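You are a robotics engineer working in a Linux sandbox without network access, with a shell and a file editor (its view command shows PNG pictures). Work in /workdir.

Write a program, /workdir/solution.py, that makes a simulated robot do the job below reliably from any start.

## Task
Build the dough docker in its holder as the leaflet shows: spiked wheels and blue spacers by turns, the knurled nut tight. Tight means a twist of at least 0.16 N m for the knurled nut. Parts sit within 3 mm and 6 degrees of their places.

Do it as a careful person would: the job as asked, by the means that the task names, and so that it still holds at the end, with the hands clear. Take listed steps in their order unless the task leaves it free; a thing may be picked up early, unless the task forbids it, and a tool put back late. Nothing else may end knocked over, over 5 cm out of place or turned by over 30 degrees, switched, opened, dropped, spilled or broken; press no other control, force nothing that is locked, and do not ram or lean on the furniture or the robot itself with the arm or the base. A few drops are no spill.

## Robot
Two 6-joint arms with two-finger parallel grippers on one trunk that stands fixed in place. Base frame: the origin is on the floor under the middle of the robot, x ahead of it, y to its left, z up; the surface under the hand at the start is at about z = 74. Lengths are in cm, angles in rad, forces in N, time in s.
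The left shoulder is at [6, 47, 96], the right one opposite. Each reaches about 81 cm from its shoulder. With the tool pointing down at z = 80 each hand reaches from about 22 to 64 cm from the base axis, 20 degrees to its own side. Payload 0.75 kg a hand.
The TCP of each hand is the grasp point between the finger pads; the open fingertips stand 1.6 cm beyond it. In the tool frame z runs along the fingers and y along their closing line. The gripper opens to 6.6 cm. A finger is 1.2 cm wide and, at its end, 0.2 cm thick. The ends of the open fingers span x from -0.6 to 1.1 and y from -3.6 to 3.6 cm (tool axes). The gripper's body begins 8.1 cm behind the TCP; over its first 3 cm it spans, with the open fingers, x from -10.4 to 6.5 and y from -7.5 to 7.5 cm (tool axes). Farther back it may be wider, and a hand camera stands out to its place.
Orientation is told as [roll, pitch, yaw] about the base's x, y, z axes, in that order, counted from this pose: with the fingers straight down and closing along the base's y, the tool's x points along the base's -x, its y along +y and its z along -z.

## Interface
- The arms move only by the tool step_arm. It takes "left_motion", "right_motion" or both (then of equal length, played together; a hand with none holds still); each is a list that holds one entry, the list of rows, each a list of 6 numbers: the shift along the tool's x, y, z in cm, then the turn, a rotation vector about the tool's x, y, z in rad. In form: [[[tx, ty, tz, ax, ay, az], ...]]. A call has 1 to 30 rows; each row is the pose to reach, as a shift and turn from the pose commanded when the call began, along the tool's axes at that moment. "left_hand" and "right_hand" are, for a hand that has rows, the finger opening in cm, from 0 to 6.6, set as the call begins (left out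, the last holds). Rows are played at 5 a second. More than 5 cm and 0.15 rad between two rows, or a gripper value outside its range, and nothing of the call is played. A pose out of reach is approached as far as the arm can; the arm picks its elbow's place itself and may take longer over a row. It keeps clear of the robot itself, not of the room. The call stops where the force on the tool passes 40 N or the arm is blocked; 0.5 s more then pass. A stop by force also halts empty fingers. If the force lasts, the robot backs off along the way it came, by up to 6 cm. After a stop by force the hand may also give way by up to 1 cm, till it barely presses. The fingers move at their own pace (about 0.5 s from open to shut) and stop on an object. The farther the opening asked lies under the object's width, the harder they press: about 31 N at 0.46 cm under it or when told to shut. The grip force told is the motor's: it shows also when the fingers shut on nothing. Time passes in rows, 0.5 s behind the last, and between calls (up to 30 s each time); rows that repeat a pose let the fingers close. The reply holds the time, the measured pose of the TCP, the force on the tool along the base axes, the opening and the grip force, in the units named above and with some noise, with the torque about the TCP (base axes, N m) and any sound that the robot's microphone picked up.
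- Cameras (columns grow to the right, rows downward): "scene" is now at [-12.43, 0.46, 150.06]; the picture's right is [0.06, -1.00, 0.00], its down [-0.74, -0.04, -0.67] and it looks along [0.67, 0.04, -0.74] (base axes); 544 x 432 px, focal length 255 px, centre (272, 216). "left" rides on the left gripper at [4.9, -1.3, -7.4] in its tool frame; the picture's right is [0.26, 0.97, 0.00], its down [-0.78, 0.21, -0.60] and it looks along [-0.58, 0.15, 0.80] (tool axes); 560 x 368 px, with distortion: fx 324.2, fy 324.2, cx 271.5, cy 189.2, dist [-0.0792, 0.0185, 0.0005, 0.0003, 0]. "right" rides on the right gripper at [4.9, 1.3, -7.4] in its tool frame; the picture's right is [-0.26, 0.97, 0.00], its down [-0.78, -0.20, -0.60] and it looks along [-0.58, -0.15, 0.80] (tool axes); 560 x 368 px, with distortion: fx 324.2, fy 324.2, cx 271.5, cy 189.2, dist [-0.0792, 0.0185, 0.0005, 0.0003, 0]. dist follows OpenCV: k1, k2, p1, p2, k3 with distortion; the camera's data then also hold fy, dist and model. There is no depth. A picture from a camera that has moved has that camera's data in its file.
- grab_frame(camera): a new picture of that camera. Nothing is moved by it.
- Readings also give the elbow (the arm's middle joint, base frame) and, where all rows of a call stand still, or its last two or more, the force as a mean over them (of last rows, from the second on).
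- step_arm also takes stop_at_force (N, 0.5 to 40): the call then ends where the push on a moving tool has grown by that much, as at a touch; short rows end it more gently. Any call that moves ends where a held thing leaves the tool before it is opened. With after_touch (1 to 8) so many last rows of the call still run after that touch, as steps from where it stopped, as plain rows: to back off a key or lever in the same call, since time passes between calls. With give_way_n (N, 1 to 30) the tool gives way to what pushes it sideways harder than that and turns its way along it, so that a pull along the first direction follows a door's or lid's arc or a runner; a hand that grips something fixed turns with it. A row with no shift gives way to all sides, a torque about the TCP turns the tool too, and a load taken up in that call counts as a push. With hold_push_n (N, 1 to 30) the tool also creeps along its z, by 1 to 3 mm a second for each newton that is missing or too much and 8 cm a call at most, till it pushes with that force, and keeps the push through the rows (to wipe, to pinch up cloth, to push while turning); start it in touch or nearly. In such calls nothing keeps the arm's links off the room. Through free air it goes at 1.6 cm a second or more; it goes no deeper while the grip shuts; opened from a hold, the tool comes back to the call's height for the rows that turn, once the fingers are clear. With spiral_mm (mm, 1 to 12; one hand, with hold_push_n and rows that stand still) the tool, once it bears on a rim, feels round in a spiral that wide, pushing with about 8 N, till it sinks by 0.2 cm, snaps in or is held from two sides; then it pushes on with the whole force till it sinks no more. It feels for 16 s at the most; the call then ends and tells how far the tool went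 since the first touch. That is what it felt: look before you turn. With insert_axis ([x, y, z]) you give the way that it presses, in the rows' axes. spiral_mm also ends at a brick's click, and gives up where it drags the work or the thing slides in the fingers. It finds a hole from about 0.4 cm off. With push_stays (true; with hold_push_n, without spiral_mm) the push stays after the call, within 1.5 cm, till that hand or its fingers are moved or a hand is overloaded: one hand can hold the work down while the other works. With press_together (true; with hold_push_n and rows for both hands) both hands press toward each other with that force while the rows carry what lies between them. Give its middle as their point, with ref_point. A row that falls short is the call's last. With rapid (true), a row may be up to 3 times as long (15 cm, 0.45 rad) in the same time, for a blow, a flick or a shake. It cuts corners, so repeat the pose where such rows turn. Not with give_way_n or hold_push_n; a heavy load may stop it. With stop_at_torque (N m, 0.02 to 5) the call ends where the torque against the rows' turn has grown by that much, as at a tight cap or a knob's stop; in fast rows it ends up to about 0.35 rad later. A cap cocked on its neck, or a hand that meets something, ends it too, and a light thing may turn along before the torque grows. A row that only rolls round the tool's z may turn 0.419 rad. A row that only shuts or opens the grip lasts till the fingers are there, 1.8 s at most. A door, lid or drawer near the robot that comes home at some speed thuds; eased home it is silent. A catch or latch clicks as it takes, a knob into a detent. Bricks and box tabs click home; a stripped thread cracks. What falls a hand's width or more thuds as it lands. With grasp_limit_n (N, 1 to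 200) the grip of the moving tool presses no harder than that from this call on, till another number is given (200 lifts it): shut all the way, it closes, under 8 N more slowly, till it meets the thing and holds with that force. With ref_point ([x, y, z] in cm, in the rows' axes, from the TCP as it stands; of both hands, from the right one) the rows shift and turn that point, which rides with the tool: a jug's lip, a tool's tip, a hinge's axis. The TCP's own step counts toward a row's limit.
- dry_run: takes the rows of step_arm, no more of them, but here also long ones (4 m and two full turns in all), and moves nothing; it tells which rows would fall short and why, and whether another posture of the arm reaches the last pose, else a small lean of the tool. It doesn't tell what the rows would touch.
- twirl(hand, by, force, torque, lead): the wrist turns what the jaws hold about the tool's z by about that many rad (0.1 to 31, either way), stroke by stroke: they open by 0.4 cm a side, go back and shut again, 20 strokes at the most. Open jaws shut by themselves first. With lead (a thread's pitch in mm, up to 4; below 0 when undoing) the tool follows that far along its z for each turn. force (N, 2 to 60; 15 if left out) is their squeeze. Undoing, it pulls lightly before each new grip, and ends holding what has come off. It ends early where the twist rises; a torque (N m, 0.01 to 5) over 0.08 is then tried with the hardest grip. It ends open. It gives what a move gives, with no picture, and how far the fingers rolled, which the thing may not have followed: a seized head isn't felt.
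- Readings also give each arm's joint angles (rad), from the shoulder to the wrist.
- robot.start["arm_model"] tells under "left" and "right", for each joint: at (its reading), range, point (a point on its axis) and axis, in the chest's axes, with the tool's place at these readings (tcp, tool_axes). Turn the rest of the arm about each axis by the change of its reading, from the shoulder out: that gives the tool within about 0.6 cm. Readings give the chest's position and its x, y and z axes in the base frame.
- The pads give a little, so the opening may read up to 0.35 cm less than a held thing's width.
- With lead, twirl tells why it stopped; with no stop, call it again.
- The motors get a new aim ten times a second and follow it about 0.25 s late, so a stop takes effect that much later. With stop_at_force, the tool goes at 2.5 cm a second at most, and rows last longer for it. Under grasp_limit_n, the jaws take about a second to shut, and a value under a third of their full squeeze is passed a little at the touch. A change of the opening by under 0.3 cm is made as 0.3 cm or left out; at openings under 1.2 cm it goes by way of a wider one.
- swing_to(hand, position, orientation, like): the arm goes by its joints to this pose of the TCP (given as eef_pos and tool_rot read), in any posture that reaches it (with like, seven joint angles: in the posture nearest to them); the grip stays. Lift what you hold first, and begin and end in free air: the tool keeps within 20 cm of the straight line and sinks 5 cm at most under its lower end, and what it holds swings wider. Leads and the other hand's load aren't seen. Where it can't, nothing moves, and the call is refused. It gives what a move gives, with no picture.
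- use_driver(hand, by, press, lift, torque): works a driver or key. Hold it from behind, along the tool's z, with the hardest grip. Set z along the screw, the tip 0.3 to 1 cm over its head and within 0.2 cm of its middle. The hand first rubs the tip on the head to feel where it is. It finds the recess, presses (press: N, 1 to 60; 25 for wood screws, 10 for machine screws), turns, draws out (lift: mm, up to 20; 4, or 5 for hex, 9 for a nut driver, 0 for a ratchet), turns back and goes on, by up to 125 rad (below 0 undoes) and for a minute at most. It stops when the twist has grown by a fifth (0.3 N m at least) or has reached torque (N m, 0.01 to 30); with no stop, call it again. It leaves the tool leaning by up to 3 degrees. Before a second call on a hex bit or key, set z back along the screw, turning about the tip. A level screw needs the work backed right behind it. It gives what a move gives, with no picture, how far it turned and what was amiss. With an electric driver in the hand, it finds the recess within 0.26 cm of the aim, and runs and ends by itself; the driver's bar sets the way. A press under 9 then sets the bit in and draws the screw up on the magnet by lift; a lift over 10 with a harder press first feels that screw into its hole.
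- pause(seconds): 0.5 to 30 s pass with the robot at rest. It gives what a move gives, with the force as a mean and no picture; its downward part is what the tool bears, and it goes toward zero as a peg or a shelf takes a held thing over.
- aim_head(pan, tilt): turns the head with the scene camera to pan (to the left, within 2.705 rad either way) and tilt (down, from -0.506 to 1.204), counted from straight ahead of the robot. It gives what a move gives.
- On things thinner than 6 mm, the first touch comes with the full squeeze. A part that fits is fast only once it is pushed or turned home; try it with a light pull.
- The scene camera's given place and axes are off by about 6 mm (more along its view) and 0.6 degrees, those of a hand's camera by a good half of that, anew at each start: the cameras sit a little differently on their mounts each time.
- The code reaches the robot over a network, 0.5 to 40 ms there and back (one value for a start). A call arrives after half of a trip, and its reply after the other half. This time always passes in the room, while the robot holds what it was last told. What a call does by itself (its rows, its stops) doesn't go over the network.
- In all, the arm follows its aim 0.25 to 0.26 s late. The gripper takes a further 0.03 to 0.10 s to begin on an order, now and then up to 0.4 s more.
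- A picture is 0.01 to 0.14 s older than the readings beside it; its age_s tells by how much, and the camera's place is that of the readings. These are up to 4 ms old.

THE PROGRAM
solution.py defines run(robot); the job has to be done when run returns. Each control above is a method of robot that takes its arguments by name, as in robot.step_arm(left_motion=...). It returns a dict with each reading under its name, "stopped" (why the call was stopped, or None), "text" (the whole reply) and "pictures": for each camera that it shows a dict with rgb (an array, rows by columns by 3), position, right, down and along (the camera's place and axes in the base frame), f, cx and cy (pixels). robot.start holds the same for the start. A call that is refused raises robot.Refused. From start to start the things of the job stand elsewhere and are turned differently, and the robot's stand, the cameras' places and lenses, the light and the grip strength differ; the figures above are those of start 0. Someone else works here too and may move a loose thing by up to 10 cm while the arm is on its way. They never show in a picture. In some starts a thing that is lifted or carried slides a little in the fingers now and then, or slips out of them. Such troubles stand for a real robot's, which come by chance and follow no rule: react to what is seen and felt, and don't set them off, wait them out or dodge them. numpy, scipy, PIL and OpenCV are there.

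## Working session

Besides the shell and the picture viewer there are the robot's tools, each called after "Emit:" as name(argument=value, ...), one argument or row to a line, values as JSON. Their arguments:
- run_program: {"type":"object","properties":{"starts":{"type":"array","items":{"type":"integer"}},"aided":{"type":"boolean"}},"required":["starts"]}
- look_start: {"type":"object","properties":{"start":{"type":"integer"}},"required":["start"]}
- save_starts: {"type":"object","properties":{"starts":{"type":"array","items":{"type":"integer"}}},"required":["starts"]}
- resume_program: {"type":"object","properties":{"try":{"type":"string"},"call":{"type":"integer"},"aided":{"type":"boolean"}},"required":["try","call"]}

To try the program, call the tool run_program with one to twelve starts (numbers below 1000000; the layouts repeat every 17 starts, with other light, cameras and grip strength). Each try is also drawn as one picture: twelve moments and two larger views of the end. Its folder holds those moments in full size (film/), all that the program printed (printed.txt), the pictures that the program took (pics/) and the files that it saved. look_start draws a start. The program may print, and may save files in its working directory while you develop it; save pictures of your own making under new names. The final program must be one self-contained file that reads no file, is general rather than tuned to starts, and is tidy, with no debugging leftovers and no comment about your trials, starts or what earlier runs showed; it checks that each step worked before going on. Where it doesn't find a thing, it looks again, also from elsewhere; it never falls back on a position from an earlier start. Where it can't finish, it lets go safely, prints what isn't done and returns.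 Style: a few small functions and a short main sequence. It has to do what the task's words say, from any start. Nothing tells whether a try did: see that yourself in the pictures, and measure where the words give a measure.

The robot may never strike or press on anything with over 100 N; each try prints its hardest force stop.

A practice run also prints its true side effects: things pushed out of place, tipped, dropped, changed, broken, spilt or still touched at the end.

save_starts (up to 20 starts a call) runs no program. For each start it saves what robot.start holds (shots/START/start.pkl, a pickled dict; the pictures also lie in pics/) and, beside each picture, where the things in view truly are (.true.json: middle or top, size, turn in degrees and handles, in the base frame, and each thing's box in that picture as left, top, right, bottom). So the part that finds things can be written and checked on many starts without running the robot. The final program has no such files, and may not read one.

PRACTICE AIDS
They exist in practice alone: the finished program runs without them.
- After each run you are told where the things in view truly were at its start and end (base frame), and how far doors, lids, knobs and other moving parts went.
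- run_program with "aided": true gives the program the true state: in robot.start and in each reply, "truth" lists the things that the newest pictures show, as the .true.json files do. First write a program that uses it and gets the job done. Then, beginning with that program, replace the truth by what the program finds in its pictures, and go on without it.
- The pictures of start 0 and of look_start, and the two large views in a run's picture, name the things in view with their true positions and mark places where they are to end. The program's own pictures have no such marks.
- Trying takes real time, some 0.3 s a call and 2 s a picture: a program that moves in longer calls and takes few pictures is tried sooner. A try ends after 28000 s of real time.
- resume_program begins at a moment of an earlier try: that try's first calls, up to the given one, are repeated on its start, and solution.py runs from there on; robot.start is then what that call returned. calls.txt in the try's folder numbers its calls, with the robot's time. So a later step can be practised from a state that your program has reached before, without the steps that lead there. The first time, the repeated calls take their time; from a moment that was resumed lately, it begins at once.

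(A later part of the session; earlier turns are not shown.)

```bash
cd /workdir; ls; wc -l src/*; cat src/a_geo.py src/b_models.py src/c_view.py
```

```text
dev
pics
runs
shots
solution.py
src
src_old
src_v1
start0
tools
v
   86 src/a_geo.py
   90 src/b_models.py
  128 src/c_view.py
  204 src/d_arm.py
   69 src/e_maps.py
  286 src/f_bench.py
   94 src/g_survey.py
  114 src/h_pick.py
   99 src/i_holder.py
   43 src/j_tip.py
  124 src/k_frame.py
   67 src/l_thread.py
   75 src/m_nut.py
   54 src/n_main.py
 1533 total
"""Builds the dough docker in its holder: the frame, wheels and spacers by turns, the nut.

Lengths are in cm, angles in rad, and a pose is a 4 x 4 matrix in the base frame.
"""
from collections import Counter, namedtuple
from contextlib import suppress

import cv2
import numpy as np
from scipy.spatial.transform import Rotation

TABLE = 74.0


class Unfinished(Exception):
    """A step could not be done."""


# ---------------------------------------------------------------- poses and shapes

def shift(x=0.0, y=0.0, z=0.0):
    pose = np.eye(4)
    pose[:3, 3] = x, y, z
    return pose


def turn(x=0.0, y=0.0, z=0.0):
    pose = np.eye(4)
    pose[:3, :3] = cv2.Rodrigues(np.array([x, y, z], float))[0]
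    return pose


def moved(step):
    """The pose of a shift and a rotation vector, given as six numbers."""
    return shift(*step[:3]) @ turn(*step[3:6])


def step_between(start, end):
    """The shift and rotation vector that lead from one pose to another, in the first's axes."""
    pose = inverse(start) @ end
    return np.r_[pose[:3, 3], Rotation.from_matrix(pose[:3, :3]).as_rotvec()]


def apply(pose, points):
    return np.asarray(points, float) @ pose[:3, :3].T + pose[:3, 3]


def lifted(pose, height):
    return shift(z=height) @ pose


def heading(pose):
    return np.arctan2(pose[1, 0], pose[0, 0])


def upright(point, yaw=0.0):
    return shift(*point) @ turn(z=yaw)


def tool(point, yaw, lean=0.0):
    """A tool pose with a level closing line; the fingers lean toward the camera's side, yaw."""
    return upright(point, yaw) @ turn(y=-lean) @ turn(x=np.pi)


def line(start, end, pitch=1.5):
    """The poses on the straight way from start to end."""
    step = step_between(start, end)
    count = int(max(norm(step[:3]) / pitch, norm(step[3:]) / 0.1)) + 1
    return [start @ moved(step * k / count) for k in range(1, count + 1)]


def ring(radius, z, count=32):
    angles = np.arange(count) * 2 * np.pi / count
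    return np.c_[radius * np.cos(angles), radius * np.sin(angles), np.full(count, z)]


def lathed(*profile, count=32):
    """The corners of a round body about z, from (radius, z) pairs."""
    return np.vstack([ring(radius, z, count) for radius, z in profile])


def block(xs, ys, zs):
    return np.array([(x, y, z) for x in xs for y in ys for z in zs], float)


inverse, norm = np.linalg.inv, np.linalg.norm


# ---------------------------------------------------------------- the things

# A solid is convex. Its edge lists the changes of (light, green, blue) of which one is met on
# leaving it, each scaled to 1; against numbers the solids behind that edge, 0 for none.
Solid = namedtuple("Solid", "corners edge against", defaults=(None, (0,)))
# A kind of thing: its solids, its patches of colour from above, the turns in which it is sought,
# its radius and thickness if it is round, and the frame's own pose if it is a lying frame.
Kind = namedtuple("Kind", "name solids patches turns radius thickness lying", defaults=(0, 0, None))
# Something that stands in a hand's way: a rectangle grown by a radius, up to a height.
Obstacle = namedtuple("Obstacle", "pose half radius top")


class Thing:
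    def __init__(self, kind, pose):
        self.kind, self.pose = kind, pose


TO_GREEN, TO_LIGHT, TO_DARK, FROM_BLUE = [(0, 25, 0)], [(5, 0, 0)], [(-5, 0, 0)], [(0, 0, -5)]
TO_ANY = TO_GREEN + TO_LIGHT + TO_DARK
DARK, STEEL, CREAM, BLUE, WOOD = range(5)
ALONG_X = turn(y=np.pi / 2)

SOCKET, RING_TOP, RING_RADIUS = shift(-7.5, 0, 0), 2.6, 1.8
PLATE = block((-12.5, 12.5), (-5, 5), (0.2, 0.95))
HOLDER = Kind("holder", [
    Solid(PLATE, TO_GREEN),
    Solid(apply(SOCKET, ring(RING_RADIUS, RING_TOP)), TO_DARK, (0, 1)),
    Solid(apply(SOCKET, ring(0.845, RING_TOP)), TO_LIGHT, (2,)),
    Solid(block((6, 8.44), (-2.19, 2.19), (1, 10.7)), TO_GREEN),
], {DARK: [PLATE]}, np.radians(range(0, 180, 3)))

# The frame's origin is its threaded tip; z runs up the axle and x along the handle.
FOOT, COLLAR, THREAD, WIRE_X, HANDLE_Z = -16.0, -12.6, -1.4, 5.0, -7.12
SEAT = SOCKET @ shift(z=17.2)


def frame_solids(edge, girth=1.0):
    """The steel rods, which seem thinner where their sides mirror the table, then the handle."""
    handle = shift(z=HANDLE_Z) @ ALONG_X
    rods = [(np.eye(4), 0.8, FOOT + 0.05, -14.6), (shift(z=-13.62) @ ALONG_X, 0.37, 1, WIRE_X - 0.9),
            (np.eye(4), 1.1, -14.6, COLLAR - 0.08), (shift(WIRE_X), 0.37, -12.7, HANDLE_Z - 0.9),
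            (handle, 0.37, WIRE_X + 0.9, 8), (np.eye(4), 0.5, COLLAR, THREAD), (np.eye(4), 0.39, THREAD, -0.05)]
    return ([Solid(apply(pose, lathed((radius * girth, start), (radius * girth, end))), edge)
             for pose, radius, start, end in rods]
            + [Solid(apply(handle, lathed((0.9, 8.03), (1.31, 9.3), (1.31, 18.6), (0.9, 19.2))), [(0, 0, 3)])])


def lying_frame(side):
    """The frame lying on one side or the other, about its middle."""
    lying = shift(-8, -8 * side, 1.48) @ turn(x=side * (np.pi / 2 - 0.025))
    solids = [Solid(apply(lying, solid.corners), TO_GREEN) for solid in frame_solids(None, 0.85)]
    patches = {STEEL: [solid.corners for solid in solids[:-1]], WOOD: [solids[-1].corners]}
    return Kind("frame", solids, patches, np.radians(range(0, 360, 4)), lying=lying)


FRAME, LYING_FRAMES = Kind("frame", frame_solids(TO_ANY), {}, []), [lying_frame(1), lying_frame(-1)]
FRAME_FROM_ABOVE = [*frame_solids(None)[3:5], frame_solids(None)[1], Solid(ring(1.1, COLLAR), TO_DARK + TO_GREEN),
                    *frame_solids(None)[5:], Solid(ring(0.29, 0), TO_LIGHT + TO_GREEN, (0, 6))]
FRAME_BALLS = np.array([(0, 0, z, 1.2) for z in range(-15, 0, 3)] + [(4.5, 0, -13, 1.2)]
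                       + [(x, 0, HANDLE_Z, 1.7) for x in range(6, 20, 3)])

SPIKES = [apply(shift(z=0.7) @ turn(z=k * np.pi / 6) @ ALONG_X, lathed((0.28, 1.8), (0.135, 2.78), count=8))
          for k in range(12)]
WHEEL = Kind("wheel", [Solid(spike, TO_GREEN + TO_DARK) for spike in SPIKES] + [
    Solid(lathed((1.8, 0.35), (1.8, 1.05)), TO_GREEN + TO_DARK),
    Solid(ring(0.54, 1.4), TO_LIGHT + TO_DARK, (13,)),
], {CREAM: SPIKES + [ring(1.8, 0)]}, np.radians(range(0, 30, 6)), 2.8, 1.4)
SPACER = Kind("spacer", [
    Solid(lathed((1.0, 0), (1.0, 1.0)), FROM_BLUE),
    Solid(ring(0.55, 1.0), TO_LIGHT + TO_DARK, (1,)),
], {BLUE: [ring(1.0, 0)]}, [0.0], 1.0, 1.0)
NUT = Kind("nut", [
    Solid(ring(1.3, 1.5), TO_GREEN + TO_DARK),
    Solid(ring(0.415, 1.5), TO_LIGHT + TO_DARK, (1,)),
], {STEEL: [ring(1.3, 0)]}, [0.0], 1.35, 1.5)
STACK = [WHEEL, SPACER] * 4 + [WHEEL]
ORDER = [FRAME, *STACK, NUT]

TIP = block((-0.2, 0.8), (0, 0.17), (1.65,))
KNUCKLE = np.array([(-1.47, 0.35, -2), (1.6, 0.35, -2), (-1.47, 1.78, -2), (1.5, 1.78, -2)])


def finger_solids(opening):
    """The ends of the two fingers, then the rest of them, in the tool's axes."""
    middle = (TIP.mean(0) + 3 * KNUCKLE) / 4 + (TIP[[0, 2, 1, 3]] - TIP.mean(0)) / 4
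    pieces = [(np.r_[TIP, middle], TO_LIGHT), (np.r_[middle, block((-3.2, 2.6), (0.5, 3.6), (-5.5,))], None)]
    return [Solid((corners + (0, opening / 2, 0)) * (1, side, 1), edge)
            for corners, edge in pieces for side in (1, -1)]


# ---------------------------------------------------------------- pictures

Fit = namedtuple("Fit", "pose support covariance")


def sample(image, pixels):
    pixels = pixels.astype(np.float32)
    return cv2.remap(image, pixels[..., 0], pixels[..., 1], cv2.INTER_LINEAR)


def best_of(fits):
    return max(fits, key=lambda fit: fit.support, default=Fit(None, 0.0, None))


def camera_pose(picture):
    pose = shift(*picture["position"])
    axes = np.c_[picture["right"], picture["down"], picture["along"]]
    pose[:3, :3] = Rotation.from_matrix(axes).as_matrix()
    return pose


class View:
    """A picture, its camera's pose, and the pixels that are hidden by known things."""

    def __init__(self, picture, pose):
        self.picture, self.pose = picture, pose
        self.rgb = cv2.GaussianBlur(picture["rgb"].astype(np.float32), (0, 0), 0.7)
        red, green, blue = cv2.split(np.log(cv2.GaussianBlur(self.rgb, (0, 0), 0.7) + 6))
        self.colour = np.dstack([(red + green + blue) / 3, green - (red + blue) / 2, blue - red])
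        self.hidden = np.ones(red.shape, np.uint8)
        self.hidden[3:-3, 3:-3] = 0

    def project(self, points):
        local = apply(inverse(self.pose), points)
        flat = np.clip(local[..., :2] / np.maximum(local[..., 2:], 0.5), -2, 2)
        k1, k2 = self.picture.get("dist", (0, 0))[:2]
        square = (flat ** 2).sum(-1, keepdims=True)
        flat = flat * (1 + k1 * square + k2 * square ** 2)
        return flat * self.picture["f"] + (self.picture["cx"], self.picture["cy"])

    def outline(self, corners):
        """Points along the outline of a convex body, their pixels and the outward normals."""
        local = apply(inverse(self.pose), corners)
        flat = local[:, :2] / np.maximum(local[:, 2:], 0.5) * self.picture["f"]
        hull = cv2.convexHull(flat.astype(np.float32), returnPoints=False)[:, 0]
        hull = np.r_[hull, hull[0]]
        along = np.r_[0, np.cumsum(norm(np.diff(flat[hull], axis=0), axis=1))]
        stops = np.linspace(0, along[-1], int(np.clip(along[-1] / 3, 12, 250)), endpoint=False)
        points, ahead = (np.array([np.interp(stops + extra, along, column)
                                   for column in corners[hull].T]).T for extra in (0.3, 0.4))
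        pixels = self.project(points)
        tangents = self.project(ahead) - pixels
        return points, pixels, tangents[:, ::-1] * (1, -1) / (norm(tangents, axis=1)[:, None] + 1e-9)

    def hide(self, solids, pose, margin=4):
        for solid in solids:
            pixels = self.outline(apply(pose, solid.corners))[1].astype(np.int32)
            cv2.fillPoly(self.hidden, [pixels], 1)
            cv2.polylines(self.hidden, [pixels], True, 1, 2 * margin + 1)

    def edges(self, solids, pose, span):
        """Seeks each solid's outline within span pixels of where the pose puts it.

        Gives the points sought, the pixels found, the normals, and which were found.
        """
        outlines = [self.outline(apply(pose, solid.corners)) for solid in solids]
        labels = np.zeros_like(self.hidden)
        for number, (_, pixels, _) in enumerate(outlines, 1):
            cv2.fillPoly(labels, [np.round(pixels).astype(np.int32)], number)
        labels[self.hidden > 0] = 255
        offsets = np.arange(-span - 2, span + 2.1, 0.5)
        results = []
        for number, (solid, (points, pixels, normals)) in enumerate(zip(solids, outlines), 1):
            outside, inside = (labels[tuple(np.clip(np.round(pixels + side * normals).astype(int)[:, ::-1],
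                                                    0, np.array(labels.shape) - 1).T)] for side in (2.5, -2))
            keep = np.isin(outside, solid.against) & (inside <= number)
            if solid.edge is None or not keep.any():
                continue
            probes = pixels[keep, None] + offsets[:, None] * normals[keep, None]
            rgb, colour = sample(self.rgb, probes), sample(self.colour, probes)
            slope = norm(rgb[:, 6:-2] - rgb[:, 2:-6], axis=2)
            change = (colour[:, 8:] - colour[:, :-8]) @ np.transpose(solid.edge)
            match = np.clip(change.max(2), 0, 1) * (sample(self.hidden, probes)[:, 4:-4] == 0)
            peak = (slope[:, 1:-1] >= slope[:, :-2]) & (slope[:, 1:-1] > slope[:, 2:])
            score = peak * (match * np.sqrt(slope) * np.exp(-(offsets[4:-4] / span) ** 2))[:, 1:-1]
            rows, best = np.arange(len(score)), score.argmax(1) + 1
            before, at, after = (slope[rows, best + k] for k in (-1, 0, 1))
            found = offsets[best + 4] + np.clip((after - before) / (8 * at - 4 * before - 4 * after + 1e-6), -0.5, 0.5)
            results.append((points[keep], pixels[keep] + found[:, None] * normals[keep], normals[keep],
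                            (match[rows, best] > 0.5) & (score.max(1) > 0)))
        return [np.concatenate(part) for part in zip(*results)]

    def fit(self, solids, guess, spread, spans=(8, 5, 3, 2)):
        """Moves the guessed pose, within about spread, till the solids' outlines lie on edges.

        The support is the share of the visible outline that then has an edge within a pixel.
        A seventh unknown takes up the blur, which puts all edges a little out or in.
        """
        state, stiffness = np.zeros(7), np.diag(1 / np.r_[spread, 0.4] ** 2)
        for span in spans:
            pose = guess @ moved(state)
            found = self.edges(solids, pose, span)
            if not found or found[3].sum() < 10:
                return Fit(guess, 0.0, None)
            points, pixels, normals, good = found
            points = apply(inverse(pose), points)

            def misses(state):
                projected = self.project(apply(guess @ moved(state), points))
                return ((projected - pixels) * normals).sum(1) + state[6]

            for scale in (span / 2, span / 3, span / 4):
                miss = misses(state)
                slopes = np.array([misses(state + 1e-5 * unit) - miss for unit in np.eye(7)]) / 1e-5
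                weighted = slopes * good / (1 + (miss / scale) ** 2) ** 2
                covariance = inverse(weighted @ slopes.T + stiffness)
                state = state - covariance @ (weighted @ miss + stiffness @ state)
        return Fit(guess @ moved(state), np.mean(good & (abs(misses(state)) < 1)), covariance[:6, :6])

    def seek(self, solids, guess, spread, reach, spans=(12, 8, 5, 3, 2)):
        """As fit, but unless that is plainly right, also from starts up to reach across the picture."""
        fits, steps = [self.fit(solids, guess, spread, spans)], np.linspace(-reach, reach, 5)
        if fits[0].support < 0.8:
            starts = block(steps, steps, [0]) @ self.pose[:3, :3].T
            fits += [self.fit(solids, shift(*start) @ guess, spread, spans) for start in starts]
        return best_of(fits)
```

```bash
cd /workdir; cat src/d_arm.py src/e_maps.py src/f_bench.py
```

```text
# ---------------------------------------------------------------- the arms

UPPER_ARM, FOREARM, HAND = np.array([5.955, 0, 30]), 30.0, 19.98
LOWEST = np.array([-3.0, -1.7, 0.3, -3.0, 0.15, -3.03])
HIGHEST = np.array([3.0, 1.215, 3.05, 3.0, 2.17, 3.03])
SPARE = np.array([0.1, 0.04, 0.33, 0.2, 0.15, 0.1])
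OPEN = 6.6
# Balls (x, y, z, radius) that enclose the hand, and a finger whose pad lies at y = 0.
HAND_BALLS = np.array([(0, 5.5, -9.2, 2.4), (0, -5.5, -9.2, 2.4), (0, 0, -10, 3.2), (4.7, 1, -8.6, 2.2),
                       (4.7, -1, -8.6, 2.2), (-6, 0, -12.2, 3), (-10, 0, -12.2, 3.2), (0, 0, -15, 4), (0, 0, -20, 4)])
FINGER_BALLS = np.array([(0.3, 0.1, 1.2, 0.55), (0.25, 0.45, 0.2, 0.9), (0.1, 0.9, -1.6, 1.4),
                         (0, 1.5, -4.2, 2.3), (0, 2, -7, 2.3)])


class Arm:
    """An arm with soft, sticky joints whose readings are off by fixed errors.

    Joints are given as they are read; poses as they truly are.
    """

    def __init__(self, robot, side, errors):
        self.robot, self.side = robot, side
        self.sign = 1 if side == "left" else -1
        self.shoulder = np.array([6, 47 * self.sign, 96.0])
        self.rest = tool((34, 42 * self.sign, TABLE + 27), np.pi - 0.5 * self.sign)
        self.errors = errors  # of the six joints, then of the camera's mount
        self.sag = np.zeros(6)
        self.held = None  # a thing, with its pose in the tool's axes
        self.read(robot.start)
        self.aim = self.forward(self.joints)
        self.mount = inverse(self.aim) @ camera_pose(robot.start["pictures"][side])
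        self.mount[:3, 3] = 4.855, -1.29 * self.sign, -7.385

    def links(self, joints):
        """The poses of the elbow and of the TCP."""
        elbow = shift(*self.shoulder) @ turn(z=joints[0]) @ turn(y=joints[1]) @ shift(*UPPER_ARM) @ turn(y=joints[2])
        wrist = elbow @ shift(z=FOREARM) @ turn(z=joints[3]) @ turn(y=joints[4]) @ turn(z=joints[5])
        return elbow, wrist @ shift(z=HAND)

    def forward(self, joints):
        return self.links(joints)[1]

    def backward(self, pose):
        x, y, z = pose[:3, 3] - HAND * pose[:3, 2] - self.shoulder
        upper, kink = norm(UPPER_ARM), np.arctan2(UPPER_ARM[0], UPPER_ARM[2])
        bend = np.arccos(np.clip((x * x + y * y + z * z - upper ** 2 - FOREARM ** 2) / (2 * upper * FOREARM), -1, 1))
        pitch = np.arctan2(np.hypot(x, y), z) - np.arctan2(FOREARM * np.sin(bend), upper + FOREARM * np.cos(bend))
        wrist = turn(y=-pitch - bend) @ turn(z=-np.arctan2(y, x)) @ pose
        return np.array([np.arctan2(y, x), pitch - kink, bend + kink, np.arctan2(wrist[1, 2], wrist[0, 2]),
                         np.arccos(np.clip(wrist[2, 2], -1, 1)), np.arctan2(wrist[2, 1], -wrist[2, 0])])

    def joints_for(self, pose):
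        return self.backward(pose) - self.errors[:6]

    def reaches(self, pose, spare=1.0):
        joints = self.joints_for(pose)
        return (joints > LOWEST + spare * SPARE).all() and (joints < HIGHEST - spare * SPARE).all()

    def eased(self, pose, point):
        """The pose, leaned about a point toward the shoulder as far as the arm's reach asks."""
        axis = np.cross((0, 0, 1), self.shoulder - point)
        for lean in (0, 0.1, 0.2):
            leaned = shift(*point) @ turn(*lean * axis / norm(axis)) @ shift(*-point) @ pose
            if self.reaches(leaned):
                break
        return leaned

    @property
    def pose(self):
        return self.forward(self.joints + self.errors[:6])

    def camera(self, joints, errors):
        return self.forward(joints + errors[:6]) @ self.mount @ moved(errors[6:])

    def balls(self, joints, opening=None, bare=False):
        """Balls that enclose the forearm, the hand and, unless bare, its load."""
        elbow, pose = self.links(joints + self.errors[:6])
        finger = FINGER_BALLS + (0, (self.opening if opening is None else opening) / 2, 0, 0)
        hand = np.r_[HAND_BALLS, finger, finger * (1, -1, 1, 1)]
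        if self.held and not bare:
            kind = self.held.kind
            load = FRAME_BALLS if kind is FRAME else np.array([(0, 0, kind.thickness / 2, kind.radius)])
            hand = np.r_[hand, np.c_[apply(self.held.pose, load[:, :3]), load[:, 3]]]
        forearm = apply(elbow, [(0, 0, z) for z in (0, 8, 16, 24)])
        return np.r_[np.c_[apply(pose, hand[:, :3]), hand[:, 3]], np.c_[forearm, [4] * 4]]

    def path(self, stops):
        """Joint angles through some stops, as far apart as rows may be."""
        path = [stops[0]]
        for stop in stops[1:]:
            fine = [self.forward(joints) for joints in np.linspace(path[-1], stop, 7)]
            steps = np.array([step_between(*pair) for pair in zip(fine, fine[1:])])
            count = 6 * max(norm(steps[:, :3], axis=1).max() / 4.7, norm(steps[:, 3:], axis=1).max() / 0.14)
            path += list(np.linspace(path[-1], stop, int(count) + 2)[1:])
        return path

    def steadied(self, joints):
        """Like the given joint angles, but such that a frame that hangs from the fingers stays upright."""
        if not (self.held and self.opening < 1.5 and self.held.kind is FRAME):
            return joints
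        frame = self.forward(joints) @ self.held.pose
        steady = self.backward(upright(frame[:3, 3], heading(frame)) @ inverse(self.held.pose))
        return np.clip(np.r_[steady[:5], joints[5]], LOWEST, HIGHEST)

    def read(self, reply):
        pose = shift(*reply[self.side + "_eef_pos"])
        pose[:3, :3] = Rotation.from_euler("xyz", reply[self.side + "_tool_rot"]).as_matrix()
        self.joints = self.backward(pose @ turn(y=np.pi))
        self.opening = reply[self.side + "_opening"]
        self.twist = reply[self.side + "_torque"][2]
        self.stopped = reply.get("stopped") or ""

    def look(self):
        picture = self.robot.grab_frame(camera=self.side)["pictures"][self.side]
        return View(picture, self.camera(self.joints, self.errors))

    def friction(self, joints):
        """How far the aim must lead each joint to move it."""
        reach = norm(self.forward(joints)[:2, 3] - self.shoulder[:2])
        return np.array([4, 2 + 0.15 * reach, 4.5, 1.5, 1.5, 4]) / 1000

    def play(self, aims, opening=None, **options):
        """Plays the aims as rows; tells whether all were played."""
        for first in range(0, len(aims), 30):
            rows = aims[first:first + 30]
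            call = {self.side + "_motion": [[step_between(self.aim, pose).tolist() for pose in rows]]}
            if opening is not None:
                call[self.side + "_hand"] = float(opening)
            reply = self.robot.step_arm(**call, **options)
            self.read(reply)
            short = self.stopped or "out of reach" in reply["text"]
            if "measured one" in self.stopped:
                self.aim = self.forward(self.joints)
            else:
                self.aim = self.forward(self.joints - self.sag) if short or "hold_push_n" in options else rows[-1]
            if self.held and self.opening < 0.4:
                self.let_go(OPEN)
                raise Unfinished(f"something slipped out of the {self.side} hand")
            if short:
                return False
        return True

    def grip(self, opening, **options):
        self.play([self.aim] * 4, opening, **options)

    def let_go(self, opening):
        self.held = None
        self.grip(opening)

    def roll(self, angle, opening=None, pace=0.41, **options):
        """Turns the last joint alone to an angle."""
        by = angle - self.backward(self.aim)[5]
        steps = np.linspace(0, by, int(abs(by) / pace) + 2)
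        return self.play([self.aim @ turn(z=step) for step in steps], opening, **options)

    def follow(self, path, opening=None, free=True):
        """Moves through a list of joint angles, leading each joint by its friction.

        In free air, what is left of the lag is taken as the sag of the joints.
        """
        aims, before = [self.aim], self.joints
        for joints in np.clip(path, LOWEST, HIGHEST):
            way = np.sign(joints - before) * (abs(joints - before) > 0.0008)
            lead, before = way * self.friction(joints), joints
            aim = self.forward(joints - self.sag + lead)
            step = step_between(aims[-1], aim)
            aims += [aim] if norm(step[:3]) < 4.9 and norm(step[3:]) < 0.147 else line(aims[-1], aim, 4.5)
        played = self.play(aims[1:] + aims[-1:], opening)
        if played and free:
            self.sag += (self.joints - joints) * abs(way)
        return played

    def slide(self, goal, opening=None, free=True, pitch=1.5):
        """Moves straight to a pose."""
        return self.follow([self.joints_for(pose) for pose in line(self.pose, goal, pitch)], opening, free)

    def miss(self, goal):
        step = step_between(self.pose, goal)
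        return max(norm(step[:3]), 6 * norm(step[3:]))

    def settle(self, goal, within=0.1, tries=4):
        """Moves straight to a pose and corrects till the readings show that it is there."""
        for _ in range(tries):
            if self.miss(goal) < within:
                return True
            self.slide(goal)
        return self.miss(goal) < within

    def sink(self, goal):
        """Comes slowly down to a pose; tells how high over it the hand stays."""
        self.slide(goal, free=False, pitch=0.7)
        return self.pose[2, 3] - goal[2, 3]

    def land(self, goal):
        """As sink, but aims lower for as long as that brings the hand nearer."""
        high, lower = np.inf, 0
        for _ in range(3):
            before, high = high, self.sink(lifted(goal, -lower)) - lower
            if high < 0.15 or high > before - 0.1:
                break
            lower += min(high, 0.6)
        return high


# ---------------------------------------------------------------- the table from above

CELL, CORNER = 0.25, np.array([12.0, -62.0])
GRID = np.moveaxis(np.mgrid[:300, :496], 0, 2) * CELL + CORNER


def cell(point):
    return tuple(np.clip(np.round((np.asarray(point)[..., :2] - CORNER) / CELL).astype(int),
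                         0, np.array(GRID.shape[:2]) - 1).T)


def disc(radius):
    size = 2 * int(radius / CELL) + 1
    return cv2.getStructuringElement(cv2.MORPH_ELLIPSE, (size, size))


class Overhead:
    """A view laid out just over the table, as shares of the colours that things have."""

    def __init__(self, view):
        pixels = view.project(np.dstack([GRID, np.full(GRID.shape[:2], TABLE + 1)]))
        self.seen = sample(1 - view.hidden, pixels) > 0
        light, green, blue = cv2.split(sample(view.colour, pixels))
        smooth = cv2.blur(green, (9, 9)) - 0.3 * cv2.blur(abs(blue), (9, 9))
        self.colours = np.zeros((5, *light.shape), np.float32)
        self.table = self.light = np.zeros_like(self.seen)
        if self.seen.sum() < 100:
            return
        table = self.seen & (smooth >= np.percentile(smooth[self.seen], 75))
        other = np.clip((np.median(green[table]) - green - 0.025) / 0.05, 0, 1)
        blue = blue - np.median(blue[table])
        around = cv2.medianBlur(np.clip(light * 40, 0, 255).astype(np.uint8), 41) / 40
        self.colours[BLUE] = np.clip((blue - 0.15) / 0.2, 0, 1)
        self.colours[WOOD] = np.clip((-blue - 0.3) / 0.2, 0, 1)
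        grey = other * (1 - self.colours[BLUE]) * (1 - self.colours[WOOD])
        self.colours[DARK] = other * np.clip((np.percentile(light[table], 90) + 0.1 - light) / 0.2, 0, 1)
        self.colours[STEEL] = grey * np.clip((light - around + 0.5) / 0.3, 0, 1)
        self.colours[CREAM] = grey * np.clip((light - around) / 0.15, 0, 1)
        self.table = self.seen & (other < 0.5) & (self.colours[BLUE] < 0.5)
        self.light = self.seen & ~self.table & (light > np.median(light[table]) - 0.1)

    def matches(self, kind, least):
        """The places where the kind's patches show, and not around them: (score, pose), best first."""
        reach = int(max(norm(patch[:, :2], axis=1).max() for patch in sum(kind.patches.values(), [])) / CELL) + 8
        coarse = 2 if reach > 30 else 1
        shrink = lambda image: cv2.blur(np.float32(image), (coarse, coarse))[::coarse, ::coarse]
        images = {colour: shrink(self.colours[colour] * self.seen) for colour in kind.patches}
        scores = np.zeros((len(kind.turns), *shrink(self.seen).shape), np.float32)
        for score, yaw in zip(scores, kind.turns):
            for colour, patches in kind.patches.items():
                shape = np.zeros((2 * reach + 1,) * 2, np.uint8)
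                for patch in patches:
                    corners = apply(turn(z=yaw), patch)[:, 1::-1] / CELL + reach
                    cv2.fillConvexPoly(shape, cv2.convexHull(np.int32(corners * 16)), 1, shift=4)
                around = cv2.dilate(shape, disc(1.3)) - cv2.dilate(shape, disc(0.3))
                kernel = shrink(shape) / shrink(shape).sum() - shrink(around) / shrink(around).sum()
                score += cv2.filter2D(images[colour], -1, kernel, borderType=cv2.BORDER_CONSTANT) / len(images)
        best = scores.max(0)
        peaks = np.argwhere((best > least) & (best == cv2.dilate(best, disc(max(kind.radius, 1.5)))))
        found = [(best[i, j], upright([*GRID[i * coarse, j * coarse], TABLE], kind.turns[scores[:, i, j].argmax()]))
                 for i, j in peaks]
        return sorted(found, key=lambda match: -match[0])

    def share(self, pose, inner, outer):
        """How much of a band round a place is seen to be bare table."""
        distance = norm(GRID - pose[:2, 3], axis=2)
        return self.table[(distance >= inner) & (distance < outer)].mean()


# ---------------------------------------------------------------- the bench and what lies on it

# A way to do something: the poses that an arm goes through, and the width of what it grips.
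Option = namedtuple("Option", "cost arm poses width", defaults=(None,))
YAWS = np.radians(range(0, 360, 15))
ROBOT_BASE = Obstacle(shift(-33, 0, 0), (50, 70), 0, 84.0)
ON_TABLE = np.array([1, 1, 0.05, 0.005, 0.005, 0.2])


def footprint(thing):
    """What a thing that lies or stands on the table keeps a hand away from."""
    if thing.kind is HOLDER:
        return [Obstacle(thing.pose, (12.5, 5), 0, TABLE + 1),
                Obstacle(thing.pose @ SOCKET, (0, 0), RING_RADIUS, TABLE + RING_TOP),
                Obstacle(thing.pose @ shift(7.2), (1.25, 2.2), 0, TABLE + 10.9)]
    if thing.kind.radius:
        return [Obstacle(thing.pose, (0, 0), thing.kind.radius, TABLE + thing.kind.thickness)]
    boxes = [(solid.corners.min(0), solid.corners.max(0)) for solid in thing.kind.solids]
    return [Obstacle(thing.pose @ shift(*(low + high) / 2), (high - low)[:2] / 2, 0, TABLE + high[2])
            for low, high in boxes]


def gap(obstacle, points):
    """How far points lie beside an obstacle."""
    flat = (points[..., :2] - obstacle.pose[:2, 3]) @ obstacle.pose[:2, :2]
    beyond = abs(flat) - obstacle.half
    return norm(np.maximum(beyond, 0), axis=-1) + np.minimum(beyond.max(-1), 0) - obstacle.radius


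def overlaps(thing, others, margin=0.0):
    """Whether a thing's outline comes within a margin of any of the others."""
    corners = apply(thing.pose, np.vstack([solid.corners for solid in thing.kind.solids]))
    return any(gap(obstacle, corners).min() < margin for other in others for obstacle in footprint(other))


def wide(width):
    """The opening with which to come at a thing."""
    return min(OPEN, width + 1.8)


class Bench:
    """Both arms, what is known of the table, and how to get about over it."""

    def __init__(self, robot):
        self.robot = robot
        self.state = np.zeros(27)  # the errors of both arms, then the holder's x, y and yaw
        self.doubt = np.diag(np.r_[([0.02] * 3 + [0.05] * 3 + [0.3] * 3 + [0.004] * 3) * 2, 5, 5, 0.3] ** 2)
        self.left, self.right = Arm(robot, "left", self.state[:12]), Arm(robot, "right", self.state[12:24])
        self.arms = [self.left, self.right]
        self.holder = None
        self.things = []
        self.built = []
        self.bare = np.zeros(GRID.shape[:2], bool)
        self.seen = np.zeros(GRID.shape[:2], bool)
        self.room = 50 - GRID[..., 0]  # how far each place is from the leaflet
        self.whim = np.zeros(6)  # a liking for some postures, so that a step is tried anew in another way
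        self.chance = np.random.default_rng(0)

    @property
    def seat(self):
        return self.holder.pose @ SEAT

    def free_arms(self, point):
        """The arms that hold nothing, the nearest to a point first."""
        return sorted((arm for arm in self.arms if not arm.held), key=lambda arm: norm(arm.shoulder - point))

    def loose(self):
        """How many things of each name should be lying on the table."""
        return (Counter(kind.name for kind in ORDER[len(self.built):])
                - Counter(arm.held.kind.name for arm in self.arms if arm.held))

    def lying(self, kind):
        return [thing for thing in self.things if thing.kind.name == kind.name]

    def inside(self, points):
        """How far points lie within the table top, as far as it has been seen."""
        top = np.zeros(self.bare.shape, np.uint8)
        cv2.fillConvexPoly(top, cv2.convexHull(cv2.findNonZero(cv2.erode(np.uint8(self.bare), disc(1)))), 1)
        return cv2.distanceTransform(top, cv2.DIST_L2, 5)[cell(points)] * CELL

    def other(self, arm):
        return self.right if arm is self.left else self.left

    def obstacles(self, but=()):
        """All that stands in a hand's way but the given things; the holder's fork and the handle in it always do."""
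        obstacles = [ROBOT_BASE] + [part for thing in self.things if thing not in but for part in footprint(thing)]
        if self.holder:
            plate, socket, fork = footprint(self.holder)
            handle = Obstacle(self.holder.pose @ shift(4), (7, 0), 1.3, TABLE + 11.4)
            if self.built:
                socket = socket._replace(radius=WHEEL.radius, top=self.seat[2, 3])
            obstacles += [fork] + [handle] * bool(self.built) + [plate, socket] * (self.holder not in but)
        return obstacles

    def clearance(self, balls, obstacles, others):
        """The least gap between some balls and the obstacles, the leaflet or the other arm's balls."""
        centres, radii = balls[:, :3], balls[:, 3]
        height = centres[:, 2] - TABLE
        beside = np.array([gap(obstacle, centres) for obstacle in obstacles] + [self.room[cell(centres)] + 0.25 * height])
        above = centres[:, 2] - np.array([obstacle.top for obstacle in obstacles] + [TABLE + 27])[:, None]
        gaps = np.hypot(np.maximum(beside, 0), np.maximum(above, 0)) + np.minimum(np.maximum(beside, above), 0)
        apart = norm(centres[:, None] - others[:, :3], axis=2) - others[:, 3]
        return (np.minimum(gaps.min(0), apart.min(1)) - radii).min()

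    def choose(self, options, but=()):
        """The cheapest option whose poses are all in reach and clear once an empty other hand is parked, or None."""
        obstacles, ranked = self.obstacles(but), []
        for option in options:
            arm = option.arm
            if all(arm.reaches(pose) for pose in option.poses):
                path = [arm.joints_for(pose) for pose in option.poses]
                strain = np.maximum(0, 3 - np.minimum(path - LOWEST, HIGHEST - np.array(path)) / SPARE).max(0).sum()
                effort = 0.3 * abs(path[0] - arm.joints).max() + 0.3 * strain + self.whim @ np.sin(2 * path[0])
                ranked.append((option.cost + effort, option, path))
        best, least = None, np.inf
        for cost, option, path in sorted(ranked, key=lambda entry: entry[0]):
            if cost < least:
                balls = np.vstack([option.arm.balls(joints, option.width and wide(option.width)) for joints in path])
                other = self.other(option.arm)
                others = other.balls(other.joints if other.held else other.joints_for(other.rest), bare=other.held in but)
                room = self.clearance(balls, obstacles, others)
                cost += 2 * max(0, 1.2 - room)
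                if room > 0 and cost < least:
                    best, least = option._replace(cost=cost), cost
        return best

    def route(self, arm, goal):
        """Joint angles that lead to a pose without touching anything, by a detour if need be."""
        obstacles = self.obstacles() + [Obstacle(np.eye(4), (200, 200), 0, TABLE)]
        start, end, rest = arm.joints, arm.joints_for(goal), arm.joints_for(arm.rest)
        others = self.other(arm).balls(self.other(arm).joints)
        at_ends = min(self.clearance(arm.balls(joints), obstacles, others) for joints in (start, end))
        lifts = [np.array([0, -lift, 0, 0, 0, 0]) for lift in (0.12, 0.25, 0.4, 0.6)]
        back = arm.joints_for(arm.pose @ shift(z=-8))
        asides = self.chance.normal(0, 0.3, (40, 6))
        detours = ([[]] + [stops for lift in lifts for stops in ([(start + end) / 2 + lift], [start + lift, end + lift])]
                   + [[back, end + lift] for lift in lifts] + [[start + lift, rest, end + lift] for lift in lifts]
                   + [[(start + end) / 2 + aside] for aside in asides])
        tried = []
        for stops in detours:
            path = arm.path(np.clip([start, *stops, end], LOWEST, HIGHEST))
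            path = arm.path([start, *map(arm.steadied, path[1:-1]), path[-1]])
            checked = path[1:] + [(one + two) / 2 for one, two in zip(path, path[1:])]
            tried.append((self.clearance(np.vstack([arm.balls(joints) for joints in checked]), obstacles, others), path[1:]))
            if tried[-1][0] >= min(2.5, at_ends - 0.3):
                break
        room, path = max(tried, key=lambda entry: entry[0])
        if room < min(0.7, at_ends - 0.5):
            raise Unfinished(f"no free way for the {arm.side} arm")
        return path

    def travel(self, arm, goal, opening=None):
        """Takes a hand through free air to a pose, first parking the other if it is empty."""
        if goal is not arm.rest and not self.other(arm).held:
            self.park(self.other(arm))
        for _ in range(3):
            if arm.follow(self.route(arm, goal), opening):
                return
        raise Unfinished(f"the {arm.side} arm was stopped on its way")

    def park(self, arm):
        if arm.miss(arm.rest) > 5:
            self.travel(arm, arm.rest)

    def look(self, arm):
        """A picture by a hand's camera, with the fingers marked as hiding what is behind them."""
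        view = arm.look()
        view.hide(finger_solids(arm.opening), arm.pose)
        return view

    def work(self):
        """The solids of the holder and of what stands in it."""
        stack = [Solid(lathed((2.8, COLLAR), (2.8, 0)))] * (len(self.built) > 1)
        return HOLDER.solids + [solid._replace(corners=apply(SEAT, solid.corners))
                                for solid in (FRAME.solids + stack) * bool(self.built)]

    def find_holder(self, view, spread):
        """The holder's pose by its plate; what stands on the plate tells which way round it is."""
        solids, fits = self.work(), []
        starts = [pose @ turn(z=yaw) @ shift(along) for _, pose in Overhead(view).matches(HOLDER, 0.3)[:2]
                  for yaw in (0, np.pi) for along in (0, -1.2, 1.2)]
        for start in starts + ([self.holder.pose] if self.holder else []):
            fit = view.fit(solids, start, spread, (14, 10, 7, 5, 3, 2))
            rest = view.fit([Solid(PLATE)] + solids[1:], fit.pose, [0.03] * 3 + [0.001] * 3, (2,))
            fits.append(fit._replace(support=(fit.support + rest.support) / 2))
        return best_of(fits)

    def hide_known(self, view):
        """Marks what the robot, the holder and the work in it hide in a view."""
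        view.hide([Solid(block((15, 17.5), (y, y + 10), (TABLE + 3, 83.5))) for y in range(-70, 70, 10)], np.eye(4))
        view.hide(self.work(), self.holder.pose)

    def note(self, view):
        """Enters the loose things that a view shows, and drops those that have left their place."""
        self.hide_known(view)
        overhead, found = Overhead(view), [self.holder]
        for group in [LYING_FRAMES] * ("frame" in self.loose()) + [[WHEEL], [SPACER], [NUT]]:
            matches = [(score, Thing(kind, pose)) for kind in group for score, pose in overhead.matches(kind, 0.35)[:9]]
            for score, thing in sorted(matches, key=lambda match: -match[0]):
                kind, pose = thing.kind, thing.pose
                if self.room[cell(pose[:3, 3])] < 1 or overlaps(thing, found, -0.3):
                    continue
                fit = view.fit(kind.solids, pose, ON_TABLE, (5, 3, 2))
                if fit.support > (0.7 if kind.radius else 0.55):
                    found.append(Thing(kind, fit.pose))
                elif score > 0.6 and (not kind.radius or overhead.share(pose, kind.radius + 0.8, kind.radius + 1.4) > 0.9):
                    found.append(thing)
        self.things = found[1:] + [
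            old for old in self.things
            if not overlaps(old, [new for new in found if new.kind.name == old.kind.name], 0.5 if old.kind.radius else 50)
            and overhead.share(old.pose, 0, (old.kind.radius or 4) + 1) < 0.97]
        self.bare[overhead.seen] = overhead.table[overhead.seen]
        self.seen |= cv2.erode(np.uint8(overhead.seen), disc(2)) > 0

    def viewpoints(self, arm, point, distance, slant=0.0):
        """Poses from which the camera sees a point in front of the fingers, best at some slant."""
        sight = arm.mount[:3, 3] + distance * np.array([-np.sin(0.43), 0, np.cos(0.43)])
        poses = [(abs(abs(lean - 0.43) - slant), tool(point, yaw, lean) @ shift(*-sight))
                 for yaw in YAWS for lean in (-0.45, -0.2, 0.1, 0.4, 0.7, 0.95)]
        return [Option(cost, arm, [pose]) for cost, pose in poses if (pose @ arm.mount)[0, 3] > 23]

    def look_at(self, point, distance):
        """Looks at a point with the free hand that is best placed for it."""
        for arm in self.free_arms(point):
            option = self.choose(self.viewpoints(arm, point, distance))
            if option:
                self.travel(arm, option.poses[0], OPEN)
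                return self.look(arm)
        return None

    def learn(self, predict, seen, noise):
        """Kalman update of the state by a pose seen in a camera's axes; refuses a wild one."""
        state = self.state.copy()
        for _ in range(3):
            expected = predict(state)
            slopes = np.array([step_between(expected, predict(state + 1e-5 * unit)) for unit in np.eye(27)]).T / 1e-5
            miss = step_between(expected, seen) + slopes @ (state - self.state)
            weight = inverse(slopes @ self.doubt @ slopes.T + noise)
            gain = self.doubt @ slopes.T @ weight
            state = self.state + gain @ miss
        if miss @ weight @ miss > 40:
            return False
        self.state[:] = state
        self.doubt -= gain @ slopes @ self.doubt
        return True

    def errors_in(self, state, arm):
        return state[:12] if arm is self.left else state[12:24]

    def learn_mount(self, arm):
        """Finds how the camera sits on its mount, from the outline of the fingers."""
        view = arm.look()
        fits = [view.fit(finger_solids(arm.opening), arm.pose @ shift(*offset), [0.4] * 3 + [0.008] * 3, (24, 16, 10, 6, 3, 2))
                for offset in block(*[(-0.3, 0, 0.3)] * 3)]
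        fit = best_of(fits)
        return fit.support > 0.85 and self.learn(
            lambda state: inverse(arm.mount @ moved(self.errors_in(state, arm)[6:])), inverse(view.pose) @ fit.pose,
            fit.covariance + np.diag([0.01] * 3 + [0.004] * 3) ** 2)

    def learn_from_holder(self, arm, view):
        """Learns the arm's errors and the holder's place from a view of the holder."""
        fit = self.find_holder(view, [1.5] * 3 + [0.06] * 3)
        fit = fit.support > 0.6 and view.fit(self.work(), fit.pose, [3] * 3 + [0.1] * 3, (4, 3, 2))
        if not fit or fit.support < 0.7 or np.trace(fit.covariance[:3, :3]) > 0.1:
            return False

        def predict(state):
            camera = arm.camera(arm.joints, self.errors_in(state, arm))
            return inverse(camera) @ upright((*state[24:26], TABLE), state[26])

        seen, noise = inverse(view.pose) @ fit.pose, fit.covariance + np.diag([0.12] * 3 + [0.003] * 3) ** 2
        if not self.learn(predict, seen, noise):
            self.holder_moved(fit.pose)
            if not self.learn(predict, seen, noise):
                return False
        view.pose = arm.camera(arm.joints, arm.errors)
        self.holder = Thing(HOLDER, upright((*self.state[24:26], TABLE), self.state[26]))
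        return True

    def holder_moved(self, pose):
        self.holder = Thing(HOLDER, pose)
        self.state[24:] = *pose[:2, 3], heading(pose)
        self.doubt[24:], self.doubt[:, 24:] = 0, 0
        self.doubt[24:, 24:] = np.diag([5, 5, 0.3]) ** 2
```

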